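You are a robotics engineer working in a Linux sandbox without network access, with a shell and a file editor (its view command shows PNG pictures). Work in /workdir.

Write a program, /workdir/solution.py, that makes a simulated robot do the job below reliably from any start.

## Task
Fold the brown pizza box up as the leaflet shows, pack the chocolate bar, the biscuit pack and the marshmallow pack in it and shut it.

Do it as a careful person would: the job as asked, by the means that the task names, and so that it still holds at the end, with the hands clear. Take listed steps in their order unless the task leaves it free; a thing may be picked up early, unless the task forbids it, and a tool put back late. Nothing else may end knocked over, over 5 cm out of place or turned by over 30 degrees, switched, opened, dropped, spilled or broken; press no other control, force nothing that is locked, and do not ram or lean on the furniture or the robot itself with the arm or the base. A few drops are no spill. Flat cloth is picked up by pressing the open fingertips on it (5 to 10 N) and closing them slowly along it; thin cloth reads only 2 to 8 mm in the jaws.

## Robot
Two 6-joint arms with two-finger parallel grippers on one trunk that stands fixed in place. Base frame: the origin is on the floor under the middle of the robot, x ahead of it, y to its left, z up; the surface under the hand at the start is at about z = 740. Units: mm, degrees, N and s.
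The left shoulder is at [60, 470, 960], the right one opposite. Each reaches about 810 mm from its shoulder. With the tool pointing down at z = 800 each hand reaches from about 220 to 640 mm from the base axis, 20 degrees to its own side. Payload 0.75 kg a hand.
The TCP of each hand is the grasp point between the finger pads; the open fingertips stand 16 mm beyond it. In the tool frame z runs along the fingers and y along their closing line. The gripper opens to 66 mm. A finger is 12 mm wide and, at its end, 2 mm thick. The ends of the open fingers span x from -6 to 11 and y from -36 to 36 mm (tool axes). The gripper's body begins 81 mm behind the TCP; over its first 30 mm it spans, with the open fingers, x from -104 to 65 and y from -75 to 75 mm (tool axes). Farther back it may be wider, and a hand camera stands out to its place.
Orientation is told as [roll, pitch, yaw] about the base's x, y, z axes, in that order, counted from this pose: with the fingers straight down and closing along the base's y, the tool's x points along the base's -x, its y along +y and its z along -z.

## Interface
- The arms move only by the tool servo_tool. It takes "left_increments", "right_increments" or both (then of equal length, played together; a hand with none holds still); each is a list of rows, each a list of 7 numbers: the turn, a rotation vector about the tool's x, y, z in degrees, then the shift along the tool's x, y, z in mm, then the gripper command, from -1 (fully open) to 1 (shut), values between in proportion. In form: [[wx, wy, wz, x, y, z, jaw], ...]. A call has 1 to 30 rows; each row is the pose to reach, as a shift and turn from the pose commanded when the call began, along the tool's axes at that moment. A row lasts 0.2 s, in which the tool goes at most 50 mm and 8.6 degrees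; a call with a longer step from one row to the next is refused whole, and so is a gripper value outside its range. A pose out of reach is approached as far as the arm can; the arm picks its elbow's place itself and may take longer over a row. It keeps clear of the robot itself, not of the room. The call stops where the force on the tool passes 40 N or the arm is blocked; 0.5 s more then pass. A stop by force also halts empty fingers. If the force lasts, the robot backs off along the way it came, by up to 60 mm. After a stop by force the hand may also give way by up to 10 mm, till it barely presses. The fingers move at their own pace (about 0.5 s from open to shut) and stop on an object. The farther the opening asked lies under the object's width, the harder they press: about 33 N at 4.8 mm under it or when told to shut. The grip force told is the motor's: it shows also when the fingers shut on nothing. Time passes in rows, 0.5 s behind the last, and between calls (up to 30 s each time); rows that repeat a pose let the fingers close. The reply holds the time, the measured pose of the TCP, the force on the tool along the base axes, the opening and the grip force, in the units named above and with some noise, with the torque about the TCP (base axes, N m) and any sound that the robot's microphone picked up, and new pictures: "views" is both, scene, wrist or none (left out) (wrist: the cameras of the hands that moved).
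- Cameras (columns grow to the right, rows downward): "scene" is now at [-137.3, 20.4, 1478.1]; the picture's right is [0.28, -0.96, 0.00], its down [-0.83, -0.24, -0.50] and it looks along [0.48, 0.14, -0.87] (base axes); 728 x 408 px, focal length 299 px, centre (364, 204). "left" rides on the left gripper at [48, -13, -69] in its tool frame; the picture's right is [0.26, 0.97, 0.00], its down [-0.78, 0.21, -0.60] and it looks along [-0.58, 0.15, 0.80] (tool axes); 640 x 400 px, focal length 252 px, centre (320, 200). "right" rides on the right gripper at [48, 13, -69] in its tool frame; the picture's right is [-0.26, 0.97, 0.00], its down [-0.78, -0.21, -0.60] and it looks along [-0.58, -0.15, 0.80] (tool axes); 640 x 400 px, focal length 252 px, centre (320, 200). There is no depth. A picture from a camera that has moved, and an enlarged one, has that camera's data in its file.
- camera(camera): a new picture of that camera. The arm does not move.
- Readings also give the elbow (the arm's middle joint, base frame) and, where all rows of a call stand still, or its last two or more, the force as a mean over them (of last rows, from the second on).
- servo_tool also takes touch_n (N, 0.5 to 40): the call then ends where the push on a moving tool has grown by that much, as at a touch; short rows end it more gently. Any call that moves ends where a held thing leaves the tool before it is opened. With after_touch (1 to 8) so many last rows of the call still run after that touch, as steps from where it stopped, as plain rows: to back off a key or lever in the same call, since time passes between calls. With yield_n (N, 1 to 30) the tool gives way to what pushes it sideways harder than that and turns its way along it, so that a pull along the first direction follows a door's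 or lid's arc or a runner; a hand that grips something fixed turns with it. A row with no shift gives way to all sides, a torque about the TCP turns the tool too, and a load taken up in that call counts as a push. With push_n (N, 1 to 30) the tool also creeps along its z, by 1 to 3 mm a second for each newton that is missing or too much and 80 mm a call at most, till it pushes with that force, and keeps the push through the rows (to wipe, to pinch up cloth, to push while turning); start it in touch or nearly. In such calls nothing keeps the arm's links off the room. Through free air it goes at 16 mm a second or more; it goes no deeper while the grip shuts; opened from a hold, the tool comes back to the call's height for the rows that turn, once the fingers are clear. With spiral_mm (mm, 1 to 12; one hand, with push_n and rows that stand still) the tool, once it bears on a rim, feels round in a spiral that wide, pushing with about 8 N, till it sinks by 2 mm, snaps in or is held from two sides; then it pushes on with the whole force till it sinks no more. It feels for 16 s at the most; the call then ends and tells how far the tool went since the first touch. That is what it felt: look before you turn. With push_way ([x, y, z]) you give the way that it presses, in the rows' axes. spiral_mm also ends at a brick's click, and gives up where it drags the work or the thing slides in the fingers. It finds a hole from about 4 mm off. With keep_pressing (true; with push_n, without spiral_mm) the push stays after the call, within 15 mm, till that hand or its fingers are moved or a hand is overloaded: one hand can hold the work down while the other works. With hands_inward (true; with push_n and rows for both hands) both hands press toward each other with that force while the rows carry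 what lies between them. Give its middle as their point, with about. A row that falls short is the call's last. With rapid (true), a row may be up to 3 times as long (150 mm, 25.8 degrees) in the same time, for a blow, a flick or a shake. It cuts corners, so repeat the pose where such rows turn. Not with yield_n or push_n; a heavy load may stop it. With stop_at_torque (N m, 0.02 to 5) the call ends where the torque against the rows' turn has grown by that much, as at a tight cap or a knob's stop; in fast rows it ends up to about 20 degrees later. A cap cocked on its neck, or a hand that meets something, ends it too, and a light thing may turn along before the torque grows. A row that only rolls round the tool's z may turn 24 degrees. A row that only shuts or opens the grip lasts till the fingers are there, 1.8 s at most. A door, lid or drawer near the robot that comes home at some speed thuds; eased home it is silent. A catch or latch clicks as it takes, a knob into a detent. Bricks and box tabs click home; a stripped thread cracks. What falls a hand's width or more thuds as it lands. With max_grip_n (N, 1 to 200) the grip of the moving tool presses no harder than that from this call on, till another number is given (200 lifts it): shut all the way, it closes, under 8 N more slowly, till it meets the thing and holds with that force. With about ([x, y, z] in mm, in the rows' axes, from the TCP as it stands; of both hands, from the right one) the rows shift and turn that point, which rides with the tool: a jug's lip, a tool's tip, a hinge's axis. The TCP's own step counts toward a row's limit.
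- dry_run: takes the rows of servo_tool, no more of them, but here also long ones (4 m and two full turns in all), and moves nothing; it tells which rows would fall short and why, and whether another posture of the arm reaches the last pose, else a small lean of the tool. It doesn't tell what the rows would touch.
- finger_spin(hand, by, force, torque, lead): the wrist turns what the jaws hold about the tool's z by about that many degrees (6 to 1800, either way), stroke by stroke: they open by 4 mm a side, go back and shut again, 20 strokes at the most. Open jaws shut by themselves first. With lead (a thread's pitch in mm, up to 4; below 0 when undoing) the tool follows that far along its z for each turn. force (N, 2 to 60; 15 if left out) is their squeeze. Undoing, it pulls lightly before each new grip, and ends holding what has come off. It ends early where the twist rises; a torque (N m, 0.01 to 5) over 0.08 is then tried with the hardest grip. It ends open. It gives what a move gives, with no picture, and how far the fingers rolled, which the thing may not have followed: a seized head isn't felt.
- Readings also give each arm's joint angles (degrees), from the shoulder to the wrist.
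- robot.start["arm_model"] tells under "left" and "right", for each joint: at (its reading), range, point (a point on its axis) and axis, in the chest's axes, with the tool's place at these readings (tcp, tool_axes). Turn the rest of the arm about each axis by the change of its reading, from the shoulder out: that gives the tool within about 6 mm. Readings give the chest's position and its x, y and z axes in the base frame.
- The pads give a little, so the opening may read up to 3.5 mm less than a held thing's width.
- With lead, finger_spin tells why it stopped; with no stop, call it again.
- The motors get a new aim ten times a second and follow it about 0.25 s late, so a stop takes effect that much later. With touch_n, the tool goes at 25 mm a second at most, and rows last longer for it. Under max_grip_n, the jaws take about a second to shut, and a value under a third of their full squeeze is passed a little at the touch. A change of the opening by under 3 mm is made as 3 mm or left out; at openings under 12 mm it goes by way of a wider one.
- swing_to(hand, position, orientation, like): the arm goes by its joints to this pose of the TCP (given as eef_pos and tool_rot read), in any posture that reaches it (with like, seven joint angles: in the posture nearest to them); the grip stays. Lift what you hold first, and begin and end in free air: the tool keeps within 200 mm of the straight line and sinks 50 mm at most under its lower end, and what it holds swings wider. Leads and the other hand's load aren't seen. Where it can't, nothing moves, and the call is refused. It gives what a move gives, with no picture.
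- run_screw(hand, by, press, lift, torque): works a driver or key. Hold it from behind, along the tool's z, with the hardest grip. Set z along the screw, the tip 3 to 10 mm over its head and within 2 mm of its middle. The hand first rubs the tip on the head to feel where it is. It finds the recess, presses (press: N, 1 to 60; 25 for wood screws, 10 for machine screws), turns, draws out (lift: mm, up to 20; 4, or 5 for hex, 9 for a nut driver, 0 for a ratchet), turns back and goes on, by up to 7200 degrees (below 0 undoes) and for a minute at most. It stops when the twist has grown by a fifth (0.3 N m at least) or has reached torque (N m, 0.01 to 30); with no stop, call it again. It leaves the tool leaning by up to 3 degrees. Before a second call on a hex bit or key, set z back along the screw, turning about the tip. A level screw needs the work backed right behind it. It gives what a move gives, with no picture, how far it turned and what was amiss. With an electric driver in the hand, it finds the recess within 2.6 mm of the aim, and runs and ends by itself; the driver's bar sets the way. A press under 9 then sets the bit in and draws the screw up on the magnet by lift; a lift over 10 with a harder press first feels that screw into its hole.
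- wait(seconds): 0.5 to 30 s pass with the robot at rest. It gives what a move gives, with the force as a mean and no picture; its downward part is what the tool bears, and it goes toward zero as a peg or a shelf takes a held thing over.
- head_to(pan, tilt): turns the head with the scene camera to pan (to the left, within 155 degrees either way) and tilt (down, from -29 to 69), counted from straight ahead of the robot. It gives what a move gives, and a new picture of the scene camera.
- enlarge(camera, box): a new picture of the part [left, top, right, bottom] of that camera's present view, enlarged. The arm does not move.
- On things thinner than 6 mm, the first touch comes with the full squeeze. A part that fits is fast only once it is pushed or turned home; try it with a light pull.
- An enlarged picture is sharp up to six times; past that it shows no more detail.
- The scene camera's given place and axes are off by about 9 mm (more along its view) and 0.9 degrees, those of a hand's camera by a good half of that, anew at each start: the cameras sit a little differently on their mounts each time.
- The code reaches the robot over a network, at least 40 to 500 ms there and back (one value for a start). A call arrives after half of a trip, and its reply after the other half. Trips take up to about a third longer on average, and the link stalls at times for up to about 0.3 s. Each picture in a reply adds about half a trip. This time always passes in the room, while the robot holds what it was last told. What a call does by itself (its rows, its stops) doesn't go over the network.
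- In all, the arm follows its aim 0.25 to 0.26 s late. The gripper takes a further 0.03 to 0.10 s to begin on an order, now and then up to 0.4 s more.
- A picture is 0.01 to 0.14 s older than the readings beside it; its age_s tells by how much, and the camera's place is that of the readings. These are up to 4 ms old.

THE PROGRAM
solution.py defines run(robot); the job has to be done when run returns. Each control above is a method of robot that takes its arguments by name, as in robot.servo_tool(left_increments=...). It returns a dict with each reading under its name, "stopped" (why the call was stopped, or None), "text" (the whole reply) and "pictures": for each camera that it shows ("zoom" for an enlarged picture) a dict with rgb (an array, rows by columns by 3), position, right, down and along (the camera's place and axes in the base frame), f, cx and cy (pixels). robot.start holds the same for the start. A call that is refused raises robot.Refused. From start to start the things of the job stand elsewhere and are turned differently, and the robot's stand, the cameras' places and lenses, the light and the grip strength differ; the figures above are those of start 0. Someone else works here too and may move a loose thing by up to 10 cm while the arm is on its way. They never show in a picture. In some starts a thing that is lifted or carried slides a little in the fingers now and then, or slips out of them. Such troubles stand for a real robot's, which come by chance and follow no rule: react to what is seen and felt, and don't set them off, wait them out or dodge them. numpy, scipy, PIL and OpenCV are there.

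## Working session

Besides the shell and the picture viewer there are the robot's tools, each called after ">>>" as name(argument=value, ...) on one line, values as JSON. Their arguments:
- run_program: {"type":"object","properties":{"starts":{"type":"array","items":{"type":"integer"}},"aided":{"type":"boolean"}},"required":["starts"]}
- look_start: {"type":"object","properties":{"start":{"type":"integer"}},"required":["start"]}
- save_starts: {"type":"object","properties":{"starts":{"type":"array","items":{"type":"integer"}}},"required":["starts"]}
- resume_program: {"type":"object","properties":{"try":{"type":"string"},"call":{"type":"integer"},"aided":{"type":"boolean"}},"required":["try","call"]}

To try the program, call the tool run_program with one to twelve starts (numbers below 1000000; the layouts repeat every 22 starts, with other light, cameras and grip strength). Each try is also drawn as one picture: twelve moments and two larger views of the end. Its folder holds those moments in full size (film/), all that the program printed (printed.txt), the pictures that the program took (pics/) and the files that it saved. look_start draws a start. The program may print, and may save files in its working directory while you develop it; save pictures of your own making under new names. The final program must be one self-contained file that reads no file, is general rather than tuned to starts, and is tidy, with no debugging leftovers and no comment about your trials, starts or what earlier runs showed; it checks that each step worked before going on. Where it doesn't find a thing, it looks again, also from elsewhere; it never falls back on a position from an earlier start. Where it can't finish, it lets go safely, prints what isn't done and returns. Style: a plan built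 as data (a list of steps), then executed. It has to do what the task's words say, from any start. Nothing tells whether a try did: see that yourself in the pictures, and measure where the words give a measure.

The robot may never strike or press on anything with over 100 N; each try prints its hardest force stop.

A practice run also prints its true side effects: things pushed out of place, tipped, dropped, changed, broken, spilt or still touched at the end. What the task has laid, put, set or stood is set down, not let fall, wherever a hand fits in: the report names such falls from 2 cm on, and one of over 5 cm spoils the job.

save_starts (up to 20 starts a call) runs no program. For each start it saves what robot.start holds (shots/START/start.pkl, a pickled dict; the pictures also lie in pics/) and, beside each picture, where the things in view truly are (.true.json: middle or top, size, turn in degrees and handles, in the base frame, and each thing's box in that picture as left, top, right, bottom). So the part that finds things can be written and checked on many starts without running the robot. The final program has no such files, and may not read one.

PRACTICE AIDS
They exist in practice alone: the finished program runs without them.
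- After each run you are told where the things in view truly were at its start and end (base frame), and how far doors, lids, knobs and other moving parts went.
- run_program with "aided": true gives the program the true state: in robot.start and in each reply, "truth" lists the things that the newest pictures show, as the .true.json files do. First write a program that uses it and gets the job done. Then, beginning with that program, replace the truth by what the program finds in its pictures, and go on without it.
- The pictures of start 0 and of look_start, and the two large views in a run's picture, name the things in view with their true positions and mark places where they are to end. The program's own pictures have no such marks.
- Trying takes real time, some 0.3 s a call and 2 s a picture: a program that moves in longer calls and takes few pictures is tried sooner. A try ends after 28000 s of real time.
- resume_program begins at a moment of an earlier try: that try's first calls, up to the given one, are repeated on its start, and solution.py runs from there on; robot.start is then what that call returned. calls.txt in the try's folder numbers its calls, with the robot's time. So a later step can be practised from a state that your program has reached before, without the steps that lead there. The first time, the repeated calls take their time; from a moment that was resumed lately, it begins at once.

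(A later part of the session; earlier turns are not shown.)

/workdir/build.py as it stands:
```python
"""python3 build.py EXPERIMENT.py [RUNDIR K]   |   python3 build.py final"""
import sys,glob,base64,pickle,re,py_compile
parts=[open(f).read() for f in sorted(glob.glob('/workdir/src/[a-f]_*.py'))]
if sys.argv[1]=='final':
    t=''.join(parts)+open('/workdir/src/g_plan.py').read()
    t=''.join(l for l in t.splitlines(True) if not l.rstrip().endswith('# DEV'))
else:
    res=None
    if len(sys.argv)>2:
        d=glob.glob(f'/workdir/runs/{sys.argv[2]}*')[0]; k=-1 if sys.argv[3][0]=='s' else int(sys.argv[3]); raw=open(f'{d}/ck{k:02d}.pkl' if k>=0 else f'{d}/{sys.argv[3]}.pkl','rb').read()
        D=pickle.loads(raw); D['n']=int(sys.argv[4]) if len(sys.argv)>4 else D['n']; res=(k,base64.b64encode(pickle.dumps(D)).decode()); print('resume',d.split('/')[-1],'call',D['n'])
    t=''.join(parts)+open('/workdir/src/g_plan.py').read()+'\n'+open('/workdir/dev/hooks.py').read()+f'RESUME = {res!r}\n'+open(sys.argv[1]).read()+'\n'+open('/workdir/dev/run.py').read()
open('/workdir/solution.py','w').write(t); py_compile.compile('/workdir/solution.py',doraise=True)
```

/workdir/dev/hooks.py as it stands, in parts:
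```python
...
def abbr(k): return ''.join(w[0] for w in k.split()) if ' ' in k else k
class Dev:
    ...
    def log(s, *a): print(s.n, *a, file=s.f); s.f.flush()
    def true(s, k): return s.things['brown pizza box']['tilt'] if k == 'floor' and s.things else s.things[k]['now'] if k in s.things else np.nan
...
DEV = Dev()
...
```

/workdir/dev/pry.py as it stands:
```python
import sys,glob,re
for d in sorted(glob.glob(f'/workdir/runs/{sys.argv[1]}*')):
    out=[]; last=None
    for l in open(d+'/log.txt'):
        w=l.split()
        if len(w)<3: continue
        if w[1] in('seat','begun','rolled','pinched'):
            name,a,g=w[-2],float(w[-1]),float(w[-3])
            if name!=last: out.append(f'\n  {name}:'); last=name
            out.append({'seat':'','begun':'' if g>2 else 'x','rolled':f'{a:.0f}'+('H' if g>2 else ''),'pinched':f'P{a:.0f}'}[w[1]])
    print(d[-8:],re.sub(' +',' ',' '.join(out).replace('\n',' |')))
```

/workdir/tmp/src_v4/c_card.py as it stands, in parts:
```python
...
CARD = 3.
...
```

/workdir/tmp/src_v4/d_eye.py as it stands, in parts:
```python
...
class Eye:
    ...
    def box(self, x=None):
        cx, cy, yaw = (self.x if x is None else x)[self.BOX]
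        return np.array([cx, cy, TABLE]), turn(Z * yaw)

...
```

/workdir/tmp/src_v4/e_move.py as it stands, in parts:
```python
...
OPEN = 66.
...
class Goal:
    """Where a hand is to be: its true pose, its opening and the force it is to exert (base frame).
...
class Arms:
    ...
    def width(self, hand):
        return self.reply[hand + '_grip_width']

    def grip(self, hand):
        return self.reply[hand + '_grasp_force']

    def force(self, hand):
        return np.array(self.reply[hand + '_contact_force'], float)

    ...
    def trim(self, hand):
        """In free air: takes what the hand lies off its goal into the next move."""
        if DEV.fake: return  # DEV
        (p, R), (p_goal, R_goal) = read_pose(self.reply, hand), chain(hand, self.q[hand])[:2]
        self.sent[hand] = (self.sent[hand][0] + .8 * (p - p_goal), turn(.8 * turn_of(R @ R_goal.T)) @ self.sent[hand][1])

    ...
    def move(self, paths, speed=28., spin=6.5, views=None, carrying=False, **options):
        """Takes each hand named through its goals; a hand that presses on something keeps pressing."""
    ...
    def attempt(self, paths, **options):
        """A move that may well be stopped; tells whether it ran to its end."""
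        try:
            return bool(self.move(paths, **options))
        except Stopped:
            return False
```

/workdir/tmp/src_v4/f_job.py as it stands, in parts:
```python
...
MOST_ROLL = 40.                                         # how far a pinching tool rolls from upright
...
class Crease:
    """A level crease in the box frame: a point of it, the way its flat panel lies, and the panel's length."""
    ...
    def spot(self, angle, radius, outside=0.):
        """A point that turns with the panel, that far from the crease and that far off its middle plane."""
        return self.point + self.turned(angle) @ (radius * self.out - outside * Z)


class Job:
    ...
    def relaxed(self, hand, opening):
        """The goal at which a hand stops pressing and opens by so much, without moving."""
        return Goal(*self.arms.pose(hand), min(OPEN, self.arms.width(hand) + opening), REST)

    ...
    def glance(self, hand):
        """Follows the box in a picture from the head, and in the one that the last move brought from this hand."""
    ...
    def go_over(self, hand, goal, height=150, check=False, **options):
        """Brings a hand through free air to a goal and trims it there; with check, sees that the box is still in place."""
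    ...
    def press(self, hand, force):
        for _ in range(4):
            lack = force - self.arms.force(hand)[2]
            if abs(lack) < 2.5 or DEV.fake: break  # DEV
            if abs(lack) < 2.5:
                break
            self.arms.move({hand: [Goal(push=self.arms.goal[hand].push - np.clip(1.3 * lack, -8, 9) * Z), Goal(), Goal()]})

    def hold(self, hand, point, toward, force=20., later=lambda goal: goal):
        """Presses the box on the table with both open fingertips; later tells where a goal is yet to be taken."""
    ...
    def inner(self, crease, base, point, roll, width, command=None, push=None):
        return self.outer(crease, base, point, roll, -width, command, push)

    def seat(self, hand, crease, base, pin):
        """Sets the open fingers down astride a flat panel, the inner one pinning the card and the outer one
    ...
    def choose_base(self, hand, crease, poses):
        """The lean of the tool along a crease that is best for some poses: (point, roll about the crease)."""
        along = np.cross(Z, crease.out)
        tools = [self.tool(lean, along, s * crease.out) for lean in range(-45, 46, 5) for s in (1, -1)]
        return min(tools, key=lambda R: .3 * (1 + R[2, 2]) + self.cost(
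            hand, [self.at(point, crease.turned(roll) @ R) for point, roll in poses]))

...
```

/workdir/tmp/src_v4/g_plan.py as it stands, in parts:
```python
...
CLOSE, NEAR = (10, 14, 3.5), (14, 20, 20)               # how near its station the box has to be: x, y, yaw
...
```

```bash
cd /workdir && python3 dev/pry.py 072; python3 dev/pry.py 070; ./S 072_start59 'seat|begun|rolled|pinched|TROUBLE|STOP' 150 | head -70
```

```text
_start44  | rs: 0 P0 40H P86 | ls: 2 P2 10 P10 50H P89 | inner: 35H P77 | flap: 44H P88 | lw: 3 P3 41H P81 | rw: 3 P2 45H P88 | lw: 102H 102H
_start51  | rs: 0 P0 42H P88 | ls: 0 P0 0 P0 1 P1 3 P3 9 P10 48H P88 | inner: 40H P75 | flap: 42H P88 | lw: 6 P7 46H P86 | rw: 0 P0 5 P7 50H P88 | lw: 88H
_start59  | rs: 0 P0 0 P0 0 P0 11 P11 56H P88 | ls: 0 P0 0 P0 0 P0 0 P0 0 P0 1 P1 1 P1 4 P4 42H P18 60H P88 | inner: 37H P74 | flap: 41H P89 | lw: 0 P0 2 P2 12 P17 59H P90 | rw: 48H P88 | lw: 89H
_start63  | rs: 10 P50 66H P88 | ls: 3 P4 42H P71 P88 P90 | inner: 40H P75 | flap: 41H P87 | lw: 0 P0 1 P1 5 P5 46H P88 | rw: 42H P86 | lw: 91H
_start68  | rs: 15 P85 | ls: 0 P0 1 P1 3 P3 42H P60 P88 | inner: 39H P76 | flap: 40H P87 | lw: 6 P8 48H P87 | rw: 42H P86 | lw: 88H
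_start79  | rs: 45H P86 | ls: 13 P77 | inner: 6 P8 48H P71
_start15 
0_start4 
0_start7 
# 072_start59
42 seat -0.6 -42 r [82 40 2] [147 43 0] F [-2 -3 20] w 65.9 g 0.1 rs 0.0
44 begun r [82 40 2] [142 43 6] F [3 0 27] w 59.9 g 9.5 rs 8.6
45 rolled r [83 40 3] [117 40 28] F [0 -1 14] w 41.8 g 0.0 rs 0.1
48 pinched r [93 36 41] [93 36 41] F [3 2 0] w 0.0 g 26.6 rs 0.1
58 seat 0.4 -43 r [84 38 2] [149 42 0] F [-1 -4 20] w 65.9 g 0.9 rs 0.1
60 begun r [84 38 2] [142 40 7] F [3 2 29] w 57.7 g 9.8 rs 8.8
61 rolled r [86 38 3] [121 38 29] F [-1 -2 17] w 42.9 g 0.1 rs 0.0
64 pinched r [93 36 42] [93 36 42] F [4 1 1] w 0.0 g 26.3 rs 0.0
74 seat -0.1 -44 r [82 38 2] [147 42 0] F [-4 -5 21] w 65.9 g 0.5 rs 0.0
76 begun r [82 39 2] [142 42 7] F [3 1 27] w 59.9 g 8.9 rs 8.9
77 rolled r [84 39 3] [119 40 29] F [-3 -4 15] w 43.3 g 0.1 rs 0.0
80 pinched r [93 36 44] [93 36 44] F [3 2 1] w 0.0 g 25.2 rs 0.0
89 seat -0.2 -37 r [81 36 2] [147 38 0] F [-3 -3 20] w 65.9 g 1.9 rs 0.0
91 begun r [85 37 2] [142 39 7] F [4 3 25] w 57.0 g 11.7 rs 9.0
92 rolled r [92 36 3] [124 36 28] F [0 0 14] w 41.4 g 0.1 rs 10.8
95 pinched r [92 34 44] [92 34 44] F [4 3 1] w 0.0 g 25.7 rs 11.1
104 seat -0.5 -34 r [80 38 2] [146 41 0] F [0 1 18] w 65.9 g 1.2 rs 11.1
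106 begun r [83 39 2] [141 40 7] F [5 4 28] w 58.1 g 10.4 rs 19.8
107 rolled r [87 39 3] [127 40 34] F [9 10 23] w 51.1 g 8.8 rs 56.1
110 pinched r [95 33 38] [97 33 38] F [5 2 -1] w 1.9 g 33.2 rs 88.4
145 seat -1.3 -28 r [-81 59 1] [-146 60 -2] F [-3 0 21] w 65.9 g 0.5 ls 0.2
147 begun r [-83 60 1] [-141 61 6] F [-13 -6 11] w 58.5 g 9.8 ls 8.7
148 rolled r [-84 61 2] [-117 61 28] F [3 0 13] w 42.2 g 0.0 ls 0.0
151 pinched r [-90 58 37] [-90 58 37] F [-8 -3 -4] w 0.0 g 25.7 ls 0.0
161 seat -1.3 -28 r [-81 58 1] [-146 59 -2] F [5 0 21] w 65.5 g 0.0 ls 0.0
163 begun r [-82 59 1] [-141 60 7] F [-11 -6 14] w 59.6 g 9.8 ls 9.0
164 rolled r [-83 59 2] [-117 59 28] F [2 2 13] w 43.3 g 0.2 ls 0.1
167 pinched r [-90 58 40] [-90 58 40] F [-9 -3 -2] w 0.0 g 26.0 ls 0.1
177 seat -1.3 -34 r [-81 58 1] [-147 59 -1] F [-1 -2 21] w 65.5 g 0.1 ls 0.1
179 begun r [-83 59 1] [-142 60 6] F [-13 -6 15] w 58.5 g 8.6 ls 8.6
180 rolled r [-83 59 2] [-117 60 28] F [4 3 15] w 42.2 g 0.0 ls 0.0
183 pinched r [-91 57 38] [-91 57 38] F [-8 -3 -3] w 0.0 g 25.9 ls 0.0
192 seat -1.8 -32 r [-80 58 1] [-146 59 -2] F [-4 -2 20] w 65.9 g 0.1 ls 0.0
194 begun r [-81 59 1] [-140 60 6] F [-13 -7 14] w 59.6 g 11.6 ls 8.5
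195 rolled r [-84 62 2] [-117 62 28] F [-1 0 10] w 42.2 g 0.1 ls 0.1
198 pinched r [-91 57 39] [-91 57 39] F [-7 -3 -3] w 0.0 g 26.0 ls 0.1
205 seat -2.3 -28 r [-81 56 1] [-146 56 -1] F [-7 -3 18] w 65.5 g 0.0 ls 0.1
207 begun r [-82 58 1] [-140 59 6] F [-13 -6 10] w 57.7 g 10.1 ls 7.8
208 rolled r [-83 60 2] [-117 60 28] F [2 2 13] w 42.2 g 0.0 ls 0.5
211 pinched r [-91 58 38] [-91 58 38] F [-7 -3 -3] w 0.0 g 25.5 ls 0.5
212 TROUBLE perform stand_side stand take <run_path>.Failed: the left side could not be lifted
233 seat -0.8 -28 r [-79 61 1] [-145 63 -2] F [-2 0 20] w 65.9 g 0.1 ls 0.6
235 begun r [-80 62 1] [-141 63 6] F [-11 -6 12] w 61.4 g 9.8 ls 9.6
236 rolled r [-82 61 2] [-117 61 28] F [0 0 12] w 42.9 g 0.1 ls 0.7
239 pinched r [-92 59 37] [-92 59 37] F [-6 -2 -3] w 0.0 g 25.8 ls 0.7
249 seat -0.8 -29 r [-78 59 1] [-144 60 -2] F [-6 -2 21] w 65.9 g 0.0 ls 0.7
251 begun r [-78 61 1] [-140 62 6] F [-9 -4 15] w 62.2 g 9.9 ls 9.1
252 rolled r [-80 60 2] [-114 60 27] F [0 -1 12] w 42.2 g 0.0 ls 1.1
255 pinched r [-90 57 39] [-90 57 39] F [-7 -2 -3] w 0.0 g 26.0 ls 1.1
266 seat -0.8 -33 r [-79 56 1] [-145 58 -2] F [-8 -4 22] w 65.5 g 0.0 ls 1.1
268 begun r [-80 57 1] [-141 58 6] F [-12 -8 16] w 61.4 g 8.7 ls 10.2
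269 rolled r [-82 57 2] [-116 57 27] F [4 2 16] w 42.2 g 0.1 ls 3.6
272 pinched r [-92 58 40] [-92 58 40] F [-7 -3 -4] w 0.0 g 25.6 ls 3.6
281 seat -1.8 -30 r [-79 57 1] [-144 57 -2] F [-3 -2 19] w 65.1 g 0.0 ls 3.6
283 begun r [-82 59 1] [-139 60 6] F [-11 -7 12] w 57.7 g 10.6 ls 12.0
284 rolled r [-88 64 4] [-125 65 32] F [-6 -2 10] w 45.5 g 7.5 ls 42.3
287 STOP stopped in row 15 (right hand): the held thing left the tool; the commanded pose is now the measured one
288 pinched r [-93 56 44] [-93 56 44] F [-7 -3 -2] w 0.0 g 25.6 ls 17.7
300 seat -0.3 -35 r [-78 59 1] [-144 60 -2] F [-5 -2 22] w 65.9 g 0.1 ls 17.7
302 begun r [-80 60 1] [-138 61 6] F [-10 -7 17] w 57.7 g 9.3 ls 27.9
303 rolled r [-86 67 2] [-122 67 29] F [-6 -4 8] w 44.4 g 5.0 ls 59.8
306 pinched r [-90 57 38] [-92 57 38] F [-9 -5 -7] w 2.2 g 10.5 ls 87.9
421 seat -2.3 -42 l [1 -147 2] [2 -213 -1] F [-4 4 22] w 65.9 g 1.0 inner -0.1
423 begun l [3 -151 2] [4 -202 5] F [6 -8 33] w 51.1 g 8.8 inner 7.5
424 rolled l [3 -151 3] [4 -190 34] F [9 -11 25] w 49.6 g 9.5 inner 37.0
427 pinched l [-4 -155 45] [-4 -157 45] F [3 -6 5] w 1.9 g 32.9 inner 74.4
458 seat -2.1 -32 r [2 387 -1] [3 321 2] F [-1 0 21] w 65.9 g 0.0 flap 0.1
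460 begun r [3 373 6] [3 326 2] F [5 2 21] w 47.7 g 9.8 flap 8.7
461 rolled r [3 364 28] [2 332 3] F [6 3 16] w 40.0 g 9.5 flap 41.4
```

```bash
cd /workdir && ls -lt dev/x*.py | head -5; cat dev/x2.py | head -60; ./S 070_start4 '.' 150 | sed -n 12,50p; nproc; uptime
```

```text
-rw-r--r-- 1 agent agent  287 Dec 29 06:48 dev/x4.py
-rw-r--r-- 1 agent agent   48 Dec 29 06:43 dev/x3.py
-rw-r--r-- 1 agent agent 2653 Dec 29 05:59 dev/x2.py
-rw-r--r-- 1 agent agent   17 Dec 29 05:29 dev/x1.py
-rw-r--r-- 1 agent agent  408 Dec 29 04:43 dev/x8.py
VAR = [(11, 0, 1.1, 0), (11, 2, 1.1, 0), (11, 2, .5, 0), (13, 2, 1.1, 8), (13, 0, 1.1, 8), (8, 3.5, 1.1, 0)]
def trial(job):
    arms, hand = job.arms, 'right'
    job.hold('left', np.array([0, -125, CARD]), Y, 20)
    cs = [Crease('left side', (-91.5, 57), -X, 51.5), Crease('right side', (91.5, 35), X, 51.5), Crease('left wing', (-87.3, 272), -X, 43.2), Crease('right wing', (87.3, 272), X, 43.2), Crease('flap', (0, 331), Y, 41.7)]
    for c, crease in enumerate(cs):
        base = job.choose_base(hand, crease, [(crease.spot(roll, 25), roll) for roll in (0, 20, 29, 38)] + [(crease.spot(162, 35), MOST_ROLL), (crease.spot(0, 25) + 130 * Z, 0)])
        inset = 9.5; pin = crease.point - inset * crease.out + CARD / 2 * Z
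        def goal(roll, width, command=None, push=None): return job.inner(crease, base, pin, roll, width, command, push)
        job.go_over(hand, job.inner(crease, base, pin + 25 * Z, 0, OPEN, OPEN), views='wrist')
        for k in range(6):
            v = (k + c + int(job.robot_seed)) % 6; grip, dip, rate, inward = VAR[v]
            if k % 3 == 0: job.glance(hand)
            roll = job.seat(hand, crease, base, pin); r0 = roll; before = DEV.true(crease.name)
            width = crease.length + inset; push = arms.goal[hand].push[2] * Z
            arms.move({hand: [goal(roll, width - 2, width - 14), Goal(), Goal(), Goal()]}, max_grip_n=grip)
            w0 = arms.width(hand); push = push - inward * crease.out
            rolls = ([roll, roll] if inward else []) + ([roll - dip / 2, roll - dip, roll - dip] + list(np.arange(roll - dip, roll, .8)) if dip else []) + list(np.arange(roll + rate, roll + 6.01, rate))
            arms.attempt({hand: [goal(r, width - 2, None, push) for r in rolls]}); a1 = DEV.true(crease.name); w1 = arms.width(hand); g1 = arms.grip(hand)
            arms.attempt({hand: [goal(r, width - 2, None, push) for r in np.arange(roll + 6 + rate, roll + 13.3, rate)] + [Goal()] * 4}); a2 = DEV.true(crease.name)
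            DEV.log('TRY', v, abbr(crease.name), f'lean {np.degrees(np.arccos(-base[2, 2])):.0f} r0 {r0:.1f} pre {before:.1f} a {a1:.1f} {a2:.1f} w {w0 - width:.1f} {w1 - width:.1f} {arms.width(hand) - width:.1f} g {g1:.0f} {arms.grip(hand):.0f} F', np.int32(job.eye.box()[1].T @ arms.force(hand)))
            arms.move({hand: [job.relaxed(hand, 0), Goal(width=OPEN), Goal(), job.inner(crease, base, pin + 25 * Z, roll + 10, OPEN), job.inner(crease, base, pin + 25 * Z, 0, OPEN), Goal()]}, spin=5, views='wrist' if k == 2 else None)
            arms.trim(hand)
def seed(job): job.robot_seed = job.eye.x[30]
PLAN = PLAN[:2] + [('seed', None, seed, ()), ('trial', CLOSE, trial, ())]
19 hold [0. -6.2 -7.9] r [11 218 1] [-55 217 1] F [0 0 12] w 65.9 g 0.0
20 dragged [0.1 -33.6 -0.8] [-8.6 -10.1 0. ] [2.4 -6.7 -0. ] [0 6 12] [0 4 12]
21 dragged [0.1 -33.6 -0.8] [-7.9 -6.6 0. ] [2.4 -3.3 -0. ] [2 4 9] [0 4 13]
22 dragged [0.1 -33.6 -0.8] [-4. -2. 0.] [1.8 -0.5 0. ] [1 6 9] [-1 4 14]
25 dragged box [426.1 -44.4 179.8] 0.98 [422.0, -43.0, 742.0] 180.0 0 
30 hold [0. 6.2 -7.9] l [-31 -127 0] [34 -128 -1] F [-5 4 19] w 65.9 g 0.1
41 TRY 1 ls lean 15 r0 -1.8 pre 0.0 a 6.8 14.3 w -0.9 -7.0 -7.2 g 9 9 F [-9 -6 20]
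51 TRY 2 ls lean 15 r0 -1.8 pre 0.0 a 7.2 13.8 w -2.6 -10.2 -10.4 g 12 11 F [-2 -2 17]
60 TRY 3 ls lean 15 r0 -2.0 pre 0.1 a 5.2 11.7 w -6.6 -12.9 -12.9 g 8 7 F [-10 -3 22]
70 TRY 4 ls lean 15 r0 -2.3 pre 0.0 a 5.1 13.3 w -0.9 -2.4 -2.8 g 12 11 F [-8 -3 21]
78 TRY 5 ls lean 15 r0 -2.1 pre 0.0 a -0.0 0.0 w -3.0 -14.2 -14.6 g 0 0 F [-8 -5 15]
88 TRY 0 ls lean 15 r0 -1.6 pre 0.0 a 6.4 14.1 w -4.3 -4.5 -4.9 g 9 9 F [-6 -4 18]
102 TRY 2 rs lean 20 r0 -1.3 pre 0.0 a 8.3 14.7 w -0.1 -3.9 -4.3 g 9 9 F [3 4 25]
115 TRY 3 rs lean 20 r0 -0.8 pre 0.1 a 7.6 15.1 w -3.0 -5.4 -5.8 g 12 12 F [6 5 25]
116 TEXT ['stops so far: 1, the hardest at 52 N']
116 STOP stopped in row 2 (right hand): the force on the tool passed its limit at 52 N (the readings are from after the stop); th
116 TROUBLE perform trial move <run_path>.Stopped: a move was stopped: stopped in row 2 (right hand): the force on the tool passed its limit at 52 N (
116 exc l [-31 -131 0] [35 -127 0] F [1 -2 4] w 65.9 g 0.0
116 exc r [86 41 2] [147 42 15] F [-3 -1 0] w 62.2 g 0.1
116 box [413. -47.1 175.9] 0.98 [410.0, -44.0, 741.0] 177.0 0 
117 TEXT ['stops so far: 1, the hardest at 52 N']
118 TEXT ['stops so far: 1, the hardest at 52 N']
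119 TEXT ['stops so far: 1, the hardest at 52 N']
121 TEXT ['stops so far: 1, the hardest at 52 N']
123 TEXT ['stops so far: 1, the hardest at 52 N']
124 TEXT ['stops so far: 1, the hardest at 52 N']
124 hold [0. 6.2 -7.9] l [-33 -82 0] [33 -83 0] F [-4 4 9] w 65.9 g 0.1
125 TEXT ['stops so far: 1, the hardest at 52 N']
127 TEXT ['stops so far: 1, the hardest at 52 N']
128 TEXT ['stops so far: 1, the hardest at 52 N']
128 hold [0. -6.2 -7.9] r [8 216 1] [-58 215 1] F [-1 0 9] w 65.9 g 0.1
129 TEXT ['stops so far: 1, the hardest at 52 N']
129 dragged [6.9 -3.3 5.2] [-0.5 -2.8 0. ] [5. 0.1 -0. ] [-5 6 17] [-8 -2 12]
130 TEXT ['stops so far: 1, the hardest at 52 N']
130 dragged [6.9 -3.3 5.2] [-1.6 -1.9 0. ] [0.7 0.9 0. ] [-5 6 16] [-8 -3 14]
131 TEXT ['stops so far: 1, the hardest at 52 N']
132 TEXT ['stops so far: 1, the hardest at 52 N']
133 dragged box [421.4 -48.2 179.9] 0.98 [419.0, -45.0, 742.0] 181.0 0 
134 TEXT ['stops so far: 1, the hardest at 52 N']
2
 07:41:04 up  6:29,  0 users,  load average: 0.00, 0.04, 0.10
```

```bash
cd /workdir && cat > dev/x2.py <<'EOF'
# grip, pin, inward, rate
VAR = [(11, 21, 0, 1.), (14.5, 27, 0, 1.), (15, 24, 7, 1.), (13, 24, 3, .5)]
def trial(job):
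    arms, hand = job.arms, 'right'
    job.hold('left', np.array([0, -125, CARD]), Y, 20)
    cs = [Crease('left side', (-91.5, 57), -X, 51.5), Crease('right side', (91.5, 35), X, 51.5), Crease('left wing', (-87.3, 272), -X, 43.2), Crease('right wing', (87.3, 272), X, 43.2)]
    for c, crease in enumerate(cs):
        base = job.choose_base(hand, crease, [(crease.spot(roll, 25), roll) for roll in (0, 20, 29, 38)] + [(crease.spot(162, 35), MOST_ROLL), (crease.spot(0, 25) + 130 * Z, 0)])
        inset = 9.5; pin = crease.point - inset * crease.out + CARD / 2 * Z; width = crease.length + inset
        def goal(roll, command=None, push=None): return job.inner(crease, base, pin, roll, width - 2, command, push)
        job.go_over(hand, job.inner(crease, base, pin + 25 * Z, 0, OPEN, OPEN), views='wrist')
        for k in range(3):
            v = (k + c + int(job.robot_seed)) % 4; grip, force, inward, rate = VAR[v]
            job.glance(hand)
            roll = job.seat(hand, crease, base, pin); job.press(hand, force); before = DEV.true(crease.name)
            push = arms.goal[hand].push[2] * Z
            arms.move({hand: [goal(roll, width - 18), Goal(), Goal(), Goal()]}, max_grip_n=grip)
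            push = push - inward * crease.out; out = []
            for rolls in [np.r_[-.8, -1.5, np.arange(-1.5, 7, .8)]] + [np.arange(a + rate, a + 4.01, rate) for a in (7, 11, 15, 19)]:
                ok = arms.attempt({hand: [goal(roll + r, None, push) for r in rolls]}); F = job.eye.box()[1].T @ arms.force(hand)
                out.append(f'{DEV.true(crease.name):.0f}:w{arms.width(hand) - width:.0f}g{arms.grip(hand):.0f}F{F @ crease.out:.0f},{F[2]:.0f}')
                if not ok or arms.grip(hand) < 2: break
            w = min(OPEN, arms.width(hand) + 4); r = roll + rolls[-1]
            arms.move({hand: [job.relaxed(hand, 4), Goal(), job.inner(crease, base, pin + 25 * Z, r, w), job.inner(crease, base, pin + 25 * Z, r - 8, OPEN, OPEN), job.inner(crease, base, pin + 25 * Z, 0, OPEN), Goal()]}, spin=5, views='wrist')
            arms.trim(hand)
            DEV.log('TRY', v, abbr(crease.name), f'ln {np.degrees(np.arccos(-base[2, 2])):.0f} pre {before:.1f}', *out, f'-> {DEV.true(crease.name):.1f}')
            if DEV.true(crease.name) > 2.5: break
def seed(job): job.robot_seed = job.eye.x[30]
PLAN = PLAN[:2] + [('seed', None, seed, ()), ('trial', CLOSE, trial, ())]
TRIES = 1
EOF
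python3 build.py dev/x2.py
```

```text
(no output)
```

>>> run_program(starts=[59,51,63,68,44], aided=true)

```text
start 59: the program ran to its end; ended at 247 s after 116 calls; force stops 3, the hardest at 63 N; side effects: none; picture: runs/073_start59/film.png
truly, at the start (base frame, mm): brown pizza box middle [450.0, -85.0, 741.0], turned -165.0 degrees; chocolate bar middle [369.0, 263.0, 748.0], turned 92.0 degrees; brown pizza box inside top [451.0, -86.0, 743.0], turned -165.0 degrees; biscuit pack middle [543.0, 278.0, 751.0], turned -107.0 degrees; marshmallow pack middle [685.0, 266.0, 751.0], turned 78.0 degrees; brown pizza box right front ear middle [306.0, 4.0, 741.0], turned to -0.0 degrees (shut 90.0, open 0.0); brown pizza box right side middle [337.0, -114.0, 741.0], turned to -0.0 degrees (shut 90.0, open 0.0); brown pizza box front wall middle [419.0, 34.0, 741.0], turned to -0.0 degrees (shut 90.0, open 0.0); brown pizza box wall top middle [412.0, 61.0, 741.0], turned to -0.0 degrees (shut 90.0, open 0.0); brown pizza box inner wall middle [405.0, 89.0, 741.0], turned to 0.0 degrees (shut 90.0, open 0.0); brown pizza box right back ear middle [368.0, -232.0, 741.0], turned to 0.0 degrees (shut 90.0, open 0.0); brown pizza box back wall middle [481.0, -203.0, 741.0], turned to -0.0 degrees (shut 90.0, open 0.0); brown pizza box left front ear middle [532.0, 63.0, 741.0], turned to -0.0 degrees (shut 90.0, open 0.0); brown pizza box left side middle [564.0, -55.0, 741.0], turned to 0.0 degrees (shut 90.0, open 0.0); brown pizza box right lid wing middle [408.0, -347.0, 741.0], turned to 0.0 degrees (shut 90.0, open 0.0); brown pizza box left back ear middle [594.0, -173.0, 741.0], turned to 0.0 degrees (shut 90.0, open 0.0)
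truly, at the end (base frame, mm): brown pizza box middle [410.0, -49.0, 742.0], turned -180.0 degrees; chocolate bar middle [369.0, 263.0, 748.0], turned 92.0 degrees; brown pizza box inside top [410.0, -51.0, 743.0], turned -180.0 degrees; marshmallow pack middle [685.0, 266.0, 751.0], turned 78.0 degrees; brown pizza box front wall middle [409.0, 73.0, 742.0], turned to -0.0 degrees (shut 90.0, open 0.0); brown pizza box wall top middle [409.0, 102.0, 742.0], turned to 0.2 degrees (shut 90.0, open 0.0); brown pizza box right lid wing middle [305.0, -293.0, 743.0], turned to 4.5 degrees (shut 90.0, open 0.0); brown pizza box inner wall middle [409.0, 130.0, 742.0], turned to -0.0 degrees (shut 90.0, open 0.0); brown pizza box right front ear middle [292.0, 72.0, 744.0], turned to 0.0 degrees (shut 90.0, open 0.0); brown pizza box left front ear middle [526.0, 74.0, 743.0], turned to 0.0 degrees (shut 90.0, open 0.0); brown pizza box lid middle [412.0, -289.0, 741.0], turned to 0.0 degrees (shut 90.0, open 0.0); brown pizza box lid flap middle [413.0, -401.0, 742.0], turned to 0.2 degrees (shut 90.0, open 0.0); brown pizza box right back ear middle [294.0, -172.0, 744.0], turned to 0.0 degrees (shut 90.0, open 0.0); brown pizza box right side middle [293.0, -50.0, 744.0], turned to 4.9 degrees (shut 90.0, open 0.0); brown pizza box left side middle [527.0, -49.0, 743.0], turned to 3.5 degrees (shut 90.0, open 0.0); brown pizza box back wall middle [411.0, -172.0, 742.0], turned to -0.0 degrees (shut 90.0, open 0.0)
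truly, parts that move: brown pizza box right front ear turns from 90 (shut) to 0 (open) degrees: -0 at the start, -0 to -0 on the way, 0 at the end; brown pizza box right side turns from 90 (shut) to 0 (open) degrees: -0 at the start, -0 to 20.7 on the way, 4.9 at the end; brown pizza box front wall turns from 90 (shut) to 0 (open) degrees: -0 at the start, -0 to -0 on the way, -0 at the end; brown pizza box wall top turns from 90 (shut) to 0 (open) degrees: -0 at the start, -0 to 0.2 on the way, 0.2 at the end; brown pizza box inner wall turns from 90 (shut) to 0 (open) degrees: 0 at the start, 0 to 0 on the way, -0 at the end; brown pizza box right back ear turns from 90 (shut) to 0 (open) degrees: 0 at the start, 0 to 0 on the way, 0 at the end; brown pizza box back wall turns from 90 (shut) to 0 (open) degrees: -0 at the start, -0 to -0 on the way, -0 at the end; brown pizza box left front ear turns from 90 (shut) to 0 (open) degrees: -0 at the start, -0 to -0 on the way, 0 at the end

start 51: the program ran to its end; ended at 166 s after 78 calls; force stops 1, the hardest at 60 N; side effects: none; picture: runs/073_start51/film.png
truly, at the start (base frame, mm): brown pizza box middle [466.0, -68.0, 741.0], turned -179.0 degrees; chocolate bar middle [562.0, 355.0, 748.0], turned 2.0 degrees; brown pizza box inside top [466.0, -70.0, 743.0], turned -179.0 degrees; biscuit pack middle [369.0, 295.0, 751.0], turned -180.0 degrees; marshmallow pack middle [568.0, 227.0, 751.0], turned -14.0 degrees; brown pizza box right side middle [349.0, -70.0, 741.0], turned to 0.0 degrees (shut 90.0, open 0.0); brown pizza box right front ear middle [347.0, 52.0, 741.0], turned to -0.0 degrees (shut 90.0, open 0.0); brown pizza box front wall middle [464.0, 54.0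, 741.0], turned to -0.0 degrees (shut 90.0, open 0.0); brown pizza box right back ear middle [352.0, -192.0, 741.0], turned to 0.0 degrees (shut 90.0, open 0.0); brown pizza box wall top middle [464.0, 83.0, 741.0], turned to -0.0 degrees (shut 90.0, open 0.0); brown pizza box back wall middle [469.0, -190.0, 741.0], turned to -0.0 degrees (shut 90.0, open 0.0); brown pizza box inner wall middle [463.0, 112.0, 741.0], turned to 0.0 degrees (shut 90.0, open 0.0); brown pizza box left side middle [584.0, -66.0, 741.0], turned to 0.0 degrees (shut 90.0, open 0.0); brown pizza box left front ear middle [581.0, 57.0, 741.0], turned to -0.0 degrees (shut 90.0, open 0.0); brown pizza box right lid wing middle [364.0, -313.0, 741.0], turned to 0.0 degrees (shut 90.0, open 0.0); brown pizza box left back ear middle [586.0, -188.0, 741.0], turned to 0.0 degrees (shut 90.0, open 0.0)
truly, at the end (base frame, mm): brown pizza box middle [423.0, -45.0, 742.0], turned -180.0 degrees; chocolate bar middle [562.0, 355.0, 748.0], turned 2.0 degrees; brown pizza box inside top [423.0, -47.0, 743.0], turned -180.0 degrees; biscuit pack middle [369.0, 295.0, 751.0], turned -180.0 degrees; marshmallow pack middle [568.0, 227.0, 751.0], turned -14.0 degrees; brown pizza box right lid wing middle [317.0, -288.0, 742.0], turned to 0.0 degrees (shut 90.0, open 0.0); brown pizza box lid flap middle [424.0, -397.0, 742.0], turned to 0.0 degrees (shut 90.0, open 0.0); brown pizza box lid middle [424.0, -285.0, 741.0], turned to -0.0 degrees (shut 90.0, open 0.0); brown pizza box inner wall middle [422.0, 134.0, 742.0], turned to -0.0 degrees (shut 90.0, open 0.0); brown pizza box right back ear middle [307.0, -167.0, 745.0], turned to 0.0 degrees (shut 90.0, open 0.0); brown pizza box wall top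 middle [422.0, 106.0, 742.0], turned to 0.1 degrees (shut 90.0, open 0.0); brown pizza box right front ear middle [306.0, 77.0, 745.0], turned to 0.0 degrees (shut 90.0, open 0.0); brown pizza box left lid wing middle [531.0, -288.0, 742.0], turned to 0.1 degrees (shut 90.0, open 0.0); brown pizza box back wall middle [423.0, -168.0, 742.0], turned to -0.0 degrees (shut 90.0, open 0.0); brown pizza box front wall middle [423.0, 77.0, 742.0], turned to 0.0 degrees (shut 90.0, open 0.0)
truly, parts that move: brown pizza box right side turns from 90 (shut) to 0 (open) degrees: 0 at the start, 0 to 27 on the way, 7.8 at the end; brown pizza box right front ear turns from 90 (shut) to 0 (open) degrees: -0 at the start, -0 to -0 on the way, 0 at the end; brown pizza box front wall turns from 90 (shut) to 0 (open) degrees: -0 at the start, -0 to -0 on the way, 0 at the end; brown pizza box right back ear turns from 90 (shut) to 0 (open) degrees: 0 at the start, 0 to 0 on the way, 0 at the end; brown pizza box wall top turns from 90 (shut) to 0 (open) degrees: -0 at the start, -0 to 0.1 on the way, 0.1 at the end; brown pizza box back wall turns from 90 (shut) to 0 (open) degrees: -0 at the start, -0 to -0 on the way, -0 at the end; brown pizza box inner wall turns from 90 (shut) to 0 (open) degrees: 0 at the start, 0 to 0 on the way, -0 at the end; brown pizza box left side turns from 90 (shut) to 0 (open) degrees: 0 at the start, 0 to 20.4 on the way, 4.9 at the end
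trial: a move ended early: stopped in row 2 (right hand): the force on the tool passed its limit at 60 N (the readings are from after the stop); the commanded pose is now the measured one

start 63: the program ran to its end; ended at 192 s after 92 calls; force stops 2, the hardest at 55 N; side effects: none; picture: runs/073_start63/film.png
truly, at the start (base frame, mm): brown pizza box middle [412.0, -27.0, 741.0], turned 146.0 degrees; chocolate bar middle [323.0, 265.0, 748.0], turned 82.0 degrees; brown pizza box inside top [411.0, -28.0, 743.0], turned 146.0 degrees; biscuit pack middle [432.0, 344.0, 751.0], turned -48.0 degrees; marshmallow pack middle [598.0, 239.0, 751.0], turned 146.0 degrees; brown pizza box right front ear middle [383.0, 140.0, 741.0], turned to -0.0 degrees (shut 90.0, open 0.0); brown pizza box inner wall middle [512.0, 123.0, 741.0], turned to 0.0 degrees (shut 90.0, open 0.0); brown pizza box right back ear middle [247.0, -63.0, 741.0], turned to 0.0 degrees (shut 90.0, open 0.0); brown pizza box right side middle [315.0, 39.0, 741.0], turned to -0.0 degrees (shut 90.0, open 0.0); brown pizza box wall top middle [496.0, 99.0, 741.0], turned to -0.0 degrees (shut 90.0, open 0.0); brown pizza box back wall middle [344.0, -128.0, 741.0], turned to -0.0 degrees (shut 90.0, open 0.0); brown pizza box front wall middle [480.0, 75.0, 741.0], turned to -0.0 degrees (shut 90.0, open 0.0); brown pizza box right lid wing middle [188.0, -169.0, 741.0], turned to 0.0 degrees (shut 90.0, open 0.0); brown pizza box lid middle [279.0, -225.0, 741.0], turned to -0.0 degrees (shut 90.0, open 0.0); brown pizza box left back ear middle [441.0, -193.0, 741.0], turned to 0.0 degrees (shut 90.0, open 0.0); brown pizza box left side middle [509.0, -92.0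, 741.0], turned to 0.0 degrees (shut 90.0, open 0.0)
truly, at the end (base frame, mm): brown pizza box middle [420.0, -41.0, 742.0], turned 179.0 degrees; chocolate bar middle [323.0, 265.0, 748.0], turned 82.0 degrees; brown pizza box inside top [420.0, -43.0, 743.0], turned 179.0 degrees; biscuit pack middle [432.0, 344.0, 751.0], turned -48.0 degrees; marshmallow pack middle [598.0, 239.0, 751.0], turned 146.0 degrees; brown pizza box lid flap middle [415.0, -393.0, 742.0], turned to 0.0 degrees (shut 90.0, open 0.0); brown pizza box right lid wing middle [309.0, -282.0, 742.0], turned to 0.1 degrees (shut 90.0, open 0.0); brown pizza box lid middle [417.0, -280.0, 741.0], turned to -0.0 degrees (shut 90.0, open 0.0); brown pizza box inner wall middle [423.0, 138.0, 742.0], turned to -0.0 degrees (shut 90.0, open 0.0); brown pizza box right back ear middle [302.0, -161.0, 745.0], turned to 0.0 degrees (shut 90.0, open 0.0); brown pizza box right front ear middle [306.0, 83.0, 745.0], turned to 0.0 degrees (shut 90.0, open 0.0); brown pizza box wall top middle [423.0, 110.0, 742.0], turned to 0.2 degrees (shut 90.0, open 0.0); brown pizza box left lid wing middle [524.0, -286.0, 742.0], turned to 0.0 degrees (shut 90.0, open 0.0); brown pizza box back wall middle [418.0, -163.0, 742.0], turned to 0.0 degrees (shut 90.0, open 0.0); brown pizza box front wall middle [422.0, 81.0, 742.0], turned to 0.1 degrees (shut 90.0, open 0.0)
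truly, parts that move: brown pizza box right front ear turns from 90 (shut) to 0 (open) degrees: -0 at the start, -0 to -0 on the way, 0 at the end; brown pizza box inner wall turns from 90 (shut) to 0 (open) degrees: 0 at the start, 0 to 0 on the way, -0 at the end; brown pizza box right back ear turns from 90 (shut) to 0 (open) degrees: 0 at the start, 0 to 0 on the way, 0 at the end; brown pizza box right side turns from 90 (shut) to 0 (open) degrees: -0 at the start, -0 to 26.8 on the way, 8.3 at the end; brown pizza box wall top turns from 90 (shut) to 0 (open) degrees: -0 at the start, -0 to 0.2 on the way, 0.2 at the end; brown pizza box back wall turns from 90 (shut) to 0 (open) degrees: -0 at the start, -0 to -0 on the way, 0 at the end; brown pizza box front wall turns from 90 (shut) to 0 (open) degrees: -0 at the start, -0 to 0.1 on the way, 0.1 at the end; brown pizza box right lid wing turns from 90 (shut) to 0 (open) degrees: 0 at the start, 0 to 0.1 on the way, 0.1 at the end
trial: a move ended early: stopped in row 1 (right hand): the force on the tool passed its limit at 55 N (the readings are from after the stop); the commanded pose is now the measured one

start 68: the program ran to its end; ended at 174 s after 73 calls; force stops 1, the hardest at 55 N; side effects: none; picture: runs/073_start68/film.png
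truly, at the start (base frame, mm): brown pizza box middle [416.0, -28.0, 741.0], turned 167.0 degrees; chocolate bar middle [250.0, 296.0, 748.0], turned -74.0 degrees; brown pizza box inside top [416.0, -29.0, 743.0], turned 167.0 degrees; biscuit pack middle [335.0, 285.0, 751.0], turned -102.0 degrees; marshmallow pack middle [497.0, 266.0, 751.0], turned -69.0 degrees; brown pizza box right side middle [302.0, -2.0, 741.0], turned to -0.0 degrees (shut 90.0, open 0.0); brown pizza box right back ear middle [275.0, -121.0, 741.0], turned to 0.0 degrees (shut 90.0, open 0.0); brown pizza box back wall middle [389.0, -147.0, 741.0], turned to -0.0 degrees (shut 90.0, open 0.0); brown pizza box right front ear middle [329.0, 118.0, 741.0], turned to -0.0 degrees (shut 90.0, open 0.0); brown pizza box front wall middle [443.0, 92.0, 741.0], turned to -0.0 degrees (shut 90.0, open 0.0); brown pizza box left side middle [531.0, -53.0, 741.0], turned to 0.0 degrees (shut 90.0, open 0.0); brown pizza box wall top middle [450.0, 120.0, 741.0], turned to 0.0 degrees (shut 90.0, open 0.0); brown pizza box left back ear middle [504.0, -172.0, 741.0], turned to 0.0 degrees (shut 90.0, open 0.0); brown pizza box inner wall middle [456.0, 148.0, 741.0], turned to 0.0 degrees (shut 90.0, open 0.0); brown pizza box right lid wing middle [258.0, -241.0, 741.0], turned to 0.0 degrees (shut 90.0, open 0.0); brown pizza box lid middle [364.0, -261.0, 741.0], turned to -0.0 degrees (shut 90.0, open 0.0)
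truly, at the end (base frame, mm): brown pizza box middle [416.0, -43.0, 742.0], turned 179.0 degrees; chocolate bar middle [250.0, 296.0, 748.0], turned -74.0 degrees; brown pizza box inside top [416.0, -44.0, 743.0], turned 179.0 degrees; biscuit pack middle [335.0, 285.0, 751.0], turned -102.0 degrees; marshmallow pack middle [497.0, 266.0, 751.0], turned -69.0 degrees; brown pizza box lid flap middle [410.0, -394.0, 742.0], turned to 0.1 degrees (shut 90.0, open 0.0); brown pizza box right lid wing middle [305.0, -284.0, 742.0], turned to 0.1 degrees (shut 90.0, open 0.0); brown pizza box lid middle [412.0, -282.0, 741.0], turned to -0.0 degrees (shut 90.0, open 0.0); brown pizza box inner wall middle [419.0, 137.0, 742.0], turned to -0.0 degrees (shut 90.0, open 0.0); brown pizza box right back ear middle [297.0, -163.0, 745.0], turned to 0.0 degrees (shut 90.0, open 0.0); brown pizza box right front ear middle [301.0, 82.0, 745.0], turned to 0.0 degrees (shut 90.0, open 0.0); brown pizza box wall top middle [418.0, 108.0, 742.0], turned to 0.2 degrees (shut 90.0, open 0.0); brown pizza box left lid wing middle [519.0, -287.0, 742.0], turned to 0.1 degrees (shut 90.0, open 0.0); brown pizza box back wall middle [414.0, -165.0, 741.0], turned to -0.0 degrees (shut 90.0, open 0.0); brown pizza box front wall middle [418.0, 80.0, 742.0], turned to 0.0 degrees (shut 90.0, open 0.0)
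truly, parts that move: brown pizza box right side turns from 90 (shut) to 0 (open) degrees: -0 at the start, -0 to 26.1 on the way, 7.5 at the end; brown pizza box right back ear turns from 90 (shut) to 0 (open) degrees: 0 at the start, 0 to 0 on the way, 0 at the end; brown pizza box back wall turns from 90 (shut) to 0 (open) degrees: -0 at the start, -0 to -0 on the way, -0 at the end; brown pizza box right front ear turns from 90 (shut) to 0 (open) degrees: -0 at the start, -0 to -0 on the way, 0 at the end; brown pizza box front wall turns from 90 (shut) to 0 (open) degrees: -0 at the start, -0 to -0 on the way, 0 at the end; brown pizza box left side turns from 90 (shut) to 0 (open) degrees: 0 at the start, 0 to 25 on the way, 6.4 at the end; brown pizza box wall top turns from 90 (shut) to 0 (open) degrees: 0 at the start, 0 to 0.2 on the way, 0.2 at the end; brown pizza box left back ear turns from 90 (shut) to 0 (open) degrees: 0 at the start, 0 to 0 on the way, 0 at the end
trial: a move ended early: stopped in row 2 (right hand): the force on the tool passed its limit at 55 N (the readings are from after the stop); the commanded pose is now the measured one

start 44: the program ran to its end; ended at 172 s after 80 calls; force stops 2, the hardest at 57 N; side effects: none; picture: runs/073_start44/film.png
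truly, at the start (base frame, mm): brown pizza box middle [374.0, -32.0, 741.0], turned 157.0 degrees; chocolate bar middle [315.0, 269.0, 748.0], turned -56.0 degrees; brown pizza box inside top [373.0, -34.0, 743.0], turned 157.0 degrees; biscuit pack middle [423.0, 298.0, 751.0], turned -69.0 degrees; marshmallow pack middle [528.0, 349.0, 751.0], turned 77.0 degrees; brown pizza box right side middle [266.0, 13.0, 741.0], turned to -0.0 degrees (shut 90.0, open 0.0); brown pizza box back wall middle [326.0, -145.0, 741.0], turned to -0.0 degrees (shut 90.0, open 0.0); brown pizza box left side middle [482.0, -78.0, 741.0], turned to 0.0 degrees (shut 90.0, open 0.0); brown pizza box front wall middle [422.0, 80.0, 741.0], turned to -0.0 degrees (shut 90.0, open 0.0); brown pizza box right back ear middle [219.0, -99.0, 741.0], turned to 0.0 degrees (shut 90.0, open 0.0); brown pizza box left back ear middle [434.0, -190.0, 741.0], turned to 0.0 degrees (shut 90.0, open 0.0); brown pizza box wall top middle [433.0, 107.0, 741.0], turned to 0.0 degrees (shut 90.0, open 0.0); brown pizza box right front ear middle [314.0, 126.0, 741.0], turned to -0.0 degrees (shut 90.0, open 0.0); brown pizza box left front ear middle [529.0, 35.0, 741.0], turned to -0.0 degrees (shut 90.0, open 0.0); brown pizza box inner wall middle [444.0, 133.0, 741.0], turned to 0.0 degrees (shut 90.0, open 0.0); brown pizza box lid middle [281.0, -253.0, 741.0], turned to -0.0 degrees (shut 90.0, open 0.0)
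truly, at the end (base frame, mm): brown pizza box middle [423.0, -39.0, 742.0], turned -180.0 degrees; chocolate bar middle [315.0, 269.0, 748.0], turned -56.0 degrees; brown pizza box inside top [423.0, -41.0, 743.0], turned -180.0 degrees; biscuit pack middle [423.0, 298.0, 751.0], turned -69.0 degrees; marshmallow pack middle [528.0, 349.0, 751.0], turned 77.0 degrees; brown pizza box right lid wing middle [317.0, -283.0, 742.0], turned to 0.1 degrees (shut 90.0, open 0.0); brown pizza box lid flap middle [425.0, -391.0, 742.0], turned to 0.0 degrees (shut 90.0, open 0.0); brown pizza box lid middle [424.0, -279.0, 741.0], turned to -0.0 degrees (shut 90.0, open 0.0); brown pizza box inner wall middle [422.0, 140.0, 742.0], turned to -0.0 degrees (shut 90.0, open 0.0); brown pizza box right back ear middle [307.0, -162.0, 744.0], turned to 0.0 degrees (shut 90.0, open 0.0); brown pizza box wall top middle [422.0, 112.0, 742.0], turned to 0.2 degrees (shut 90.0, open 0.0); brown pizza box right front ear middle [305.0, 82.0, 744.0], turned to 0.0 degrees (shut 90.0, open 0.0); brown pizza box left lid wing middle [531.0, -282.0, 742.0], turned to 0.2 degrees (shut 90.0, open 0.0); brown pizza box back wall middle [423.0, -162.0, 742.0], turned to 0.0 degrees (shut 90.0, open 0.0); brown pizza box front wall middle [422.0, 83.0, 742.0], turned to 0.0 degrees (shut 90.0, open 0.0)
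truly, parts that move: brown pizza box right side turns from 90 (shut) to 0 (open) degrees: -0 at the start, -0 to 24.4 on the way, 5.7 at the end; brown pizza box back wall turns from 90 (shut) to 0 (open) degrees: -0 at the start, -0 to -0 on the way, 0 at the end; brown pizza box left side turns from 90 (shut) to 0 (open) degrees: 0 at the start, 0 to 27 on the way, 7.5 at the end; brown pizza box front wall turns from 90 (shut) to 0 (open) degrees: -0 at the start, -0 to -0 on the way, 0 at the end; brown pizza box right back ear turns from 90 (shut) to 0 (open) degrees: 0 at the start, 0 to 0 on the way, 0 at the end; brown pizza box left back ear turns from 90 (shut) to 0 (open) degrees: 0 at the start, 0 to 0 on the way, 0 at the end; brown pizza box wall top turns from 90 (shut) to 0 (open) degrees: 0 at the start, 0 to 0.2 on the way, 0.2 at the end; brown pizza box right front ear turns from 90 (shut) to 0 (open) degrees: -0 at the start, -0 to -0 on the way, 0 at the end
trial: a move ended early: stopped in row 1 (right hand): the force on the tool passed its limit at 57 N (the readings are from after the stop); the commanded pose is now the measured one
```

```bash
cd /workdir && ./S 073 'TRY|STOP|TROUBLE' 170
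```

```text
# 073_start44
47 TRY 0 ls ln 15 pre 0.0 8:w-3g9F11,13 14:w-3g8F11,14 18:w-4g8F10,14 22:w-4g9F11,13 27:w-5g8F10,14 -> 7.5
59 STOP stopped in row 5 (right hand): the force on the tool passed its limit at 46 N (the readings are from after the stop); th
60 TRY 1 rs ln 20 pre 0.0 0:w-5g0F-1,-0 -> 0.0
77 STOP stopped in row 1 (right hand): the force on the tool passed its limit at 57 N (the readings are from after the stop); th
77 TROUBLE perform trial move <run_path>.Stopped: a move ended early: stopped in row 1 (right hand): the force on the tool passed its limit at 57 N (the readings are from
# 073_start51
48 TRY 3 ls ln 40 pre 0.0 8:w-3g13F13,19 13:w-3g11F14,18 16:w-3g11F14,16 20:w-4g12F12,18 5:w-19g0F3,22 -> 4.9
61 TRY 0 rs ln 20 pre 0.0 8:w-4g10F1,26 12:w-4g10F3,28 0:w-18g1F-2,22 -> 0.0
75 STOP stopped in row 2 (right hand): the force on the tool passed its limit at 60 N (the readings are from after the stop); th
75 TROUBLE perform trial move <run_path>.Stopped: a move ended early: stopped in row 2 (right hand): the force on the tool passed its limit at 60 N (the readings are from
# 073_start59
53 TRY 0 ls ln 35 pre 0.0 8:w-2g8F12,16 14:w-2g10F13,16 18:w-2g9F12,18 3:w-19g0F0,20 -> 3.4
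69 STOP stopped in row 4 (right hand): the force on the tool passed its limit at 40 N (the readings are from after the stop); th
70 TRY 1 rs ln 35 pre 0.0 9:w-2g13F6,35 14:w-2g12F6,37 2:w4g0F1,5 -> 2.2
84 STOP stopped in row 4 (right hand): the force on the tool passed its limit at 50 N (the readings are from after the stop); th
85 TRY 2 rs ln 35 pre 2.2 10:w-0g15F13,34 15:w-0g15F13,32 21:w-1g13F15,35 5:w-2g0F-0,6 -> 4.9
101 TRY 2 lw ln 15 pre 0.1 8:w-3g14F12,19 14:w-3g13F12,19 16:w-10g13F8,22 19:w-12g14F11,18 23:w-12g14F10,18 -> 4.9
115 STOP stopped in row 5 (right hand): the force on the tool passed its limit at 63 N (the readings are from after the stop); th
116 TRY 3 rw ln 5 pre 0.1 10:w2g11F11,34 15:w1g13F11,34 20:w1g11F12,38 4:w2g0F2,5 -> 4.5
# 073_start63
57 TRY 1 ls ln 40 pre 0.0 8:w-2g12F16,22 13:w-2g14F15,21 17:w-2g13F16,20 21:w-3g12F14,21 25:w-9g12F14,21 -> 6.9
72 STOP stopped in row 4 (right hand): the force on the tool passed its limit at 45 N (the readings are from after the stop); th
73 TRY 2 rs ln 20 pre 0.0 7:w-10g13F11,35 11:w-10g12F11,35 16:w-10g12F12,36 2:w-9g1F-2,-0 -> 2.1
89 STOP stopped in row 1 (right hand): the force on the tool passed its limit at 55 N (the readings are from after the stop); th
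89 TROUBLE perform trial move <run_path>.Stopped: a move ended early: stopped in row 1 (right hand): the force on the tool passed its limit at 55 N (the readings are from
# 073_start68
53 TRY 2 ls ln 40 pre 0.0 6:w-3g13F16,19 12:w-3g12F16,19 15:w-3g12F16,18 20:w-4g13F16,19 25:w-4g12F14,18 -> 6.4
70 STOP stopped in row 2 (right hand): the force on the tool passed its limit at 55 N (the readings are from after the stop); th
70 TROUBLE perform trial move <run_path>.Stopped: a move ended early: stopped in row 2 (right hand): the force on the tool passed its limit at 55 N (the readings are from
```

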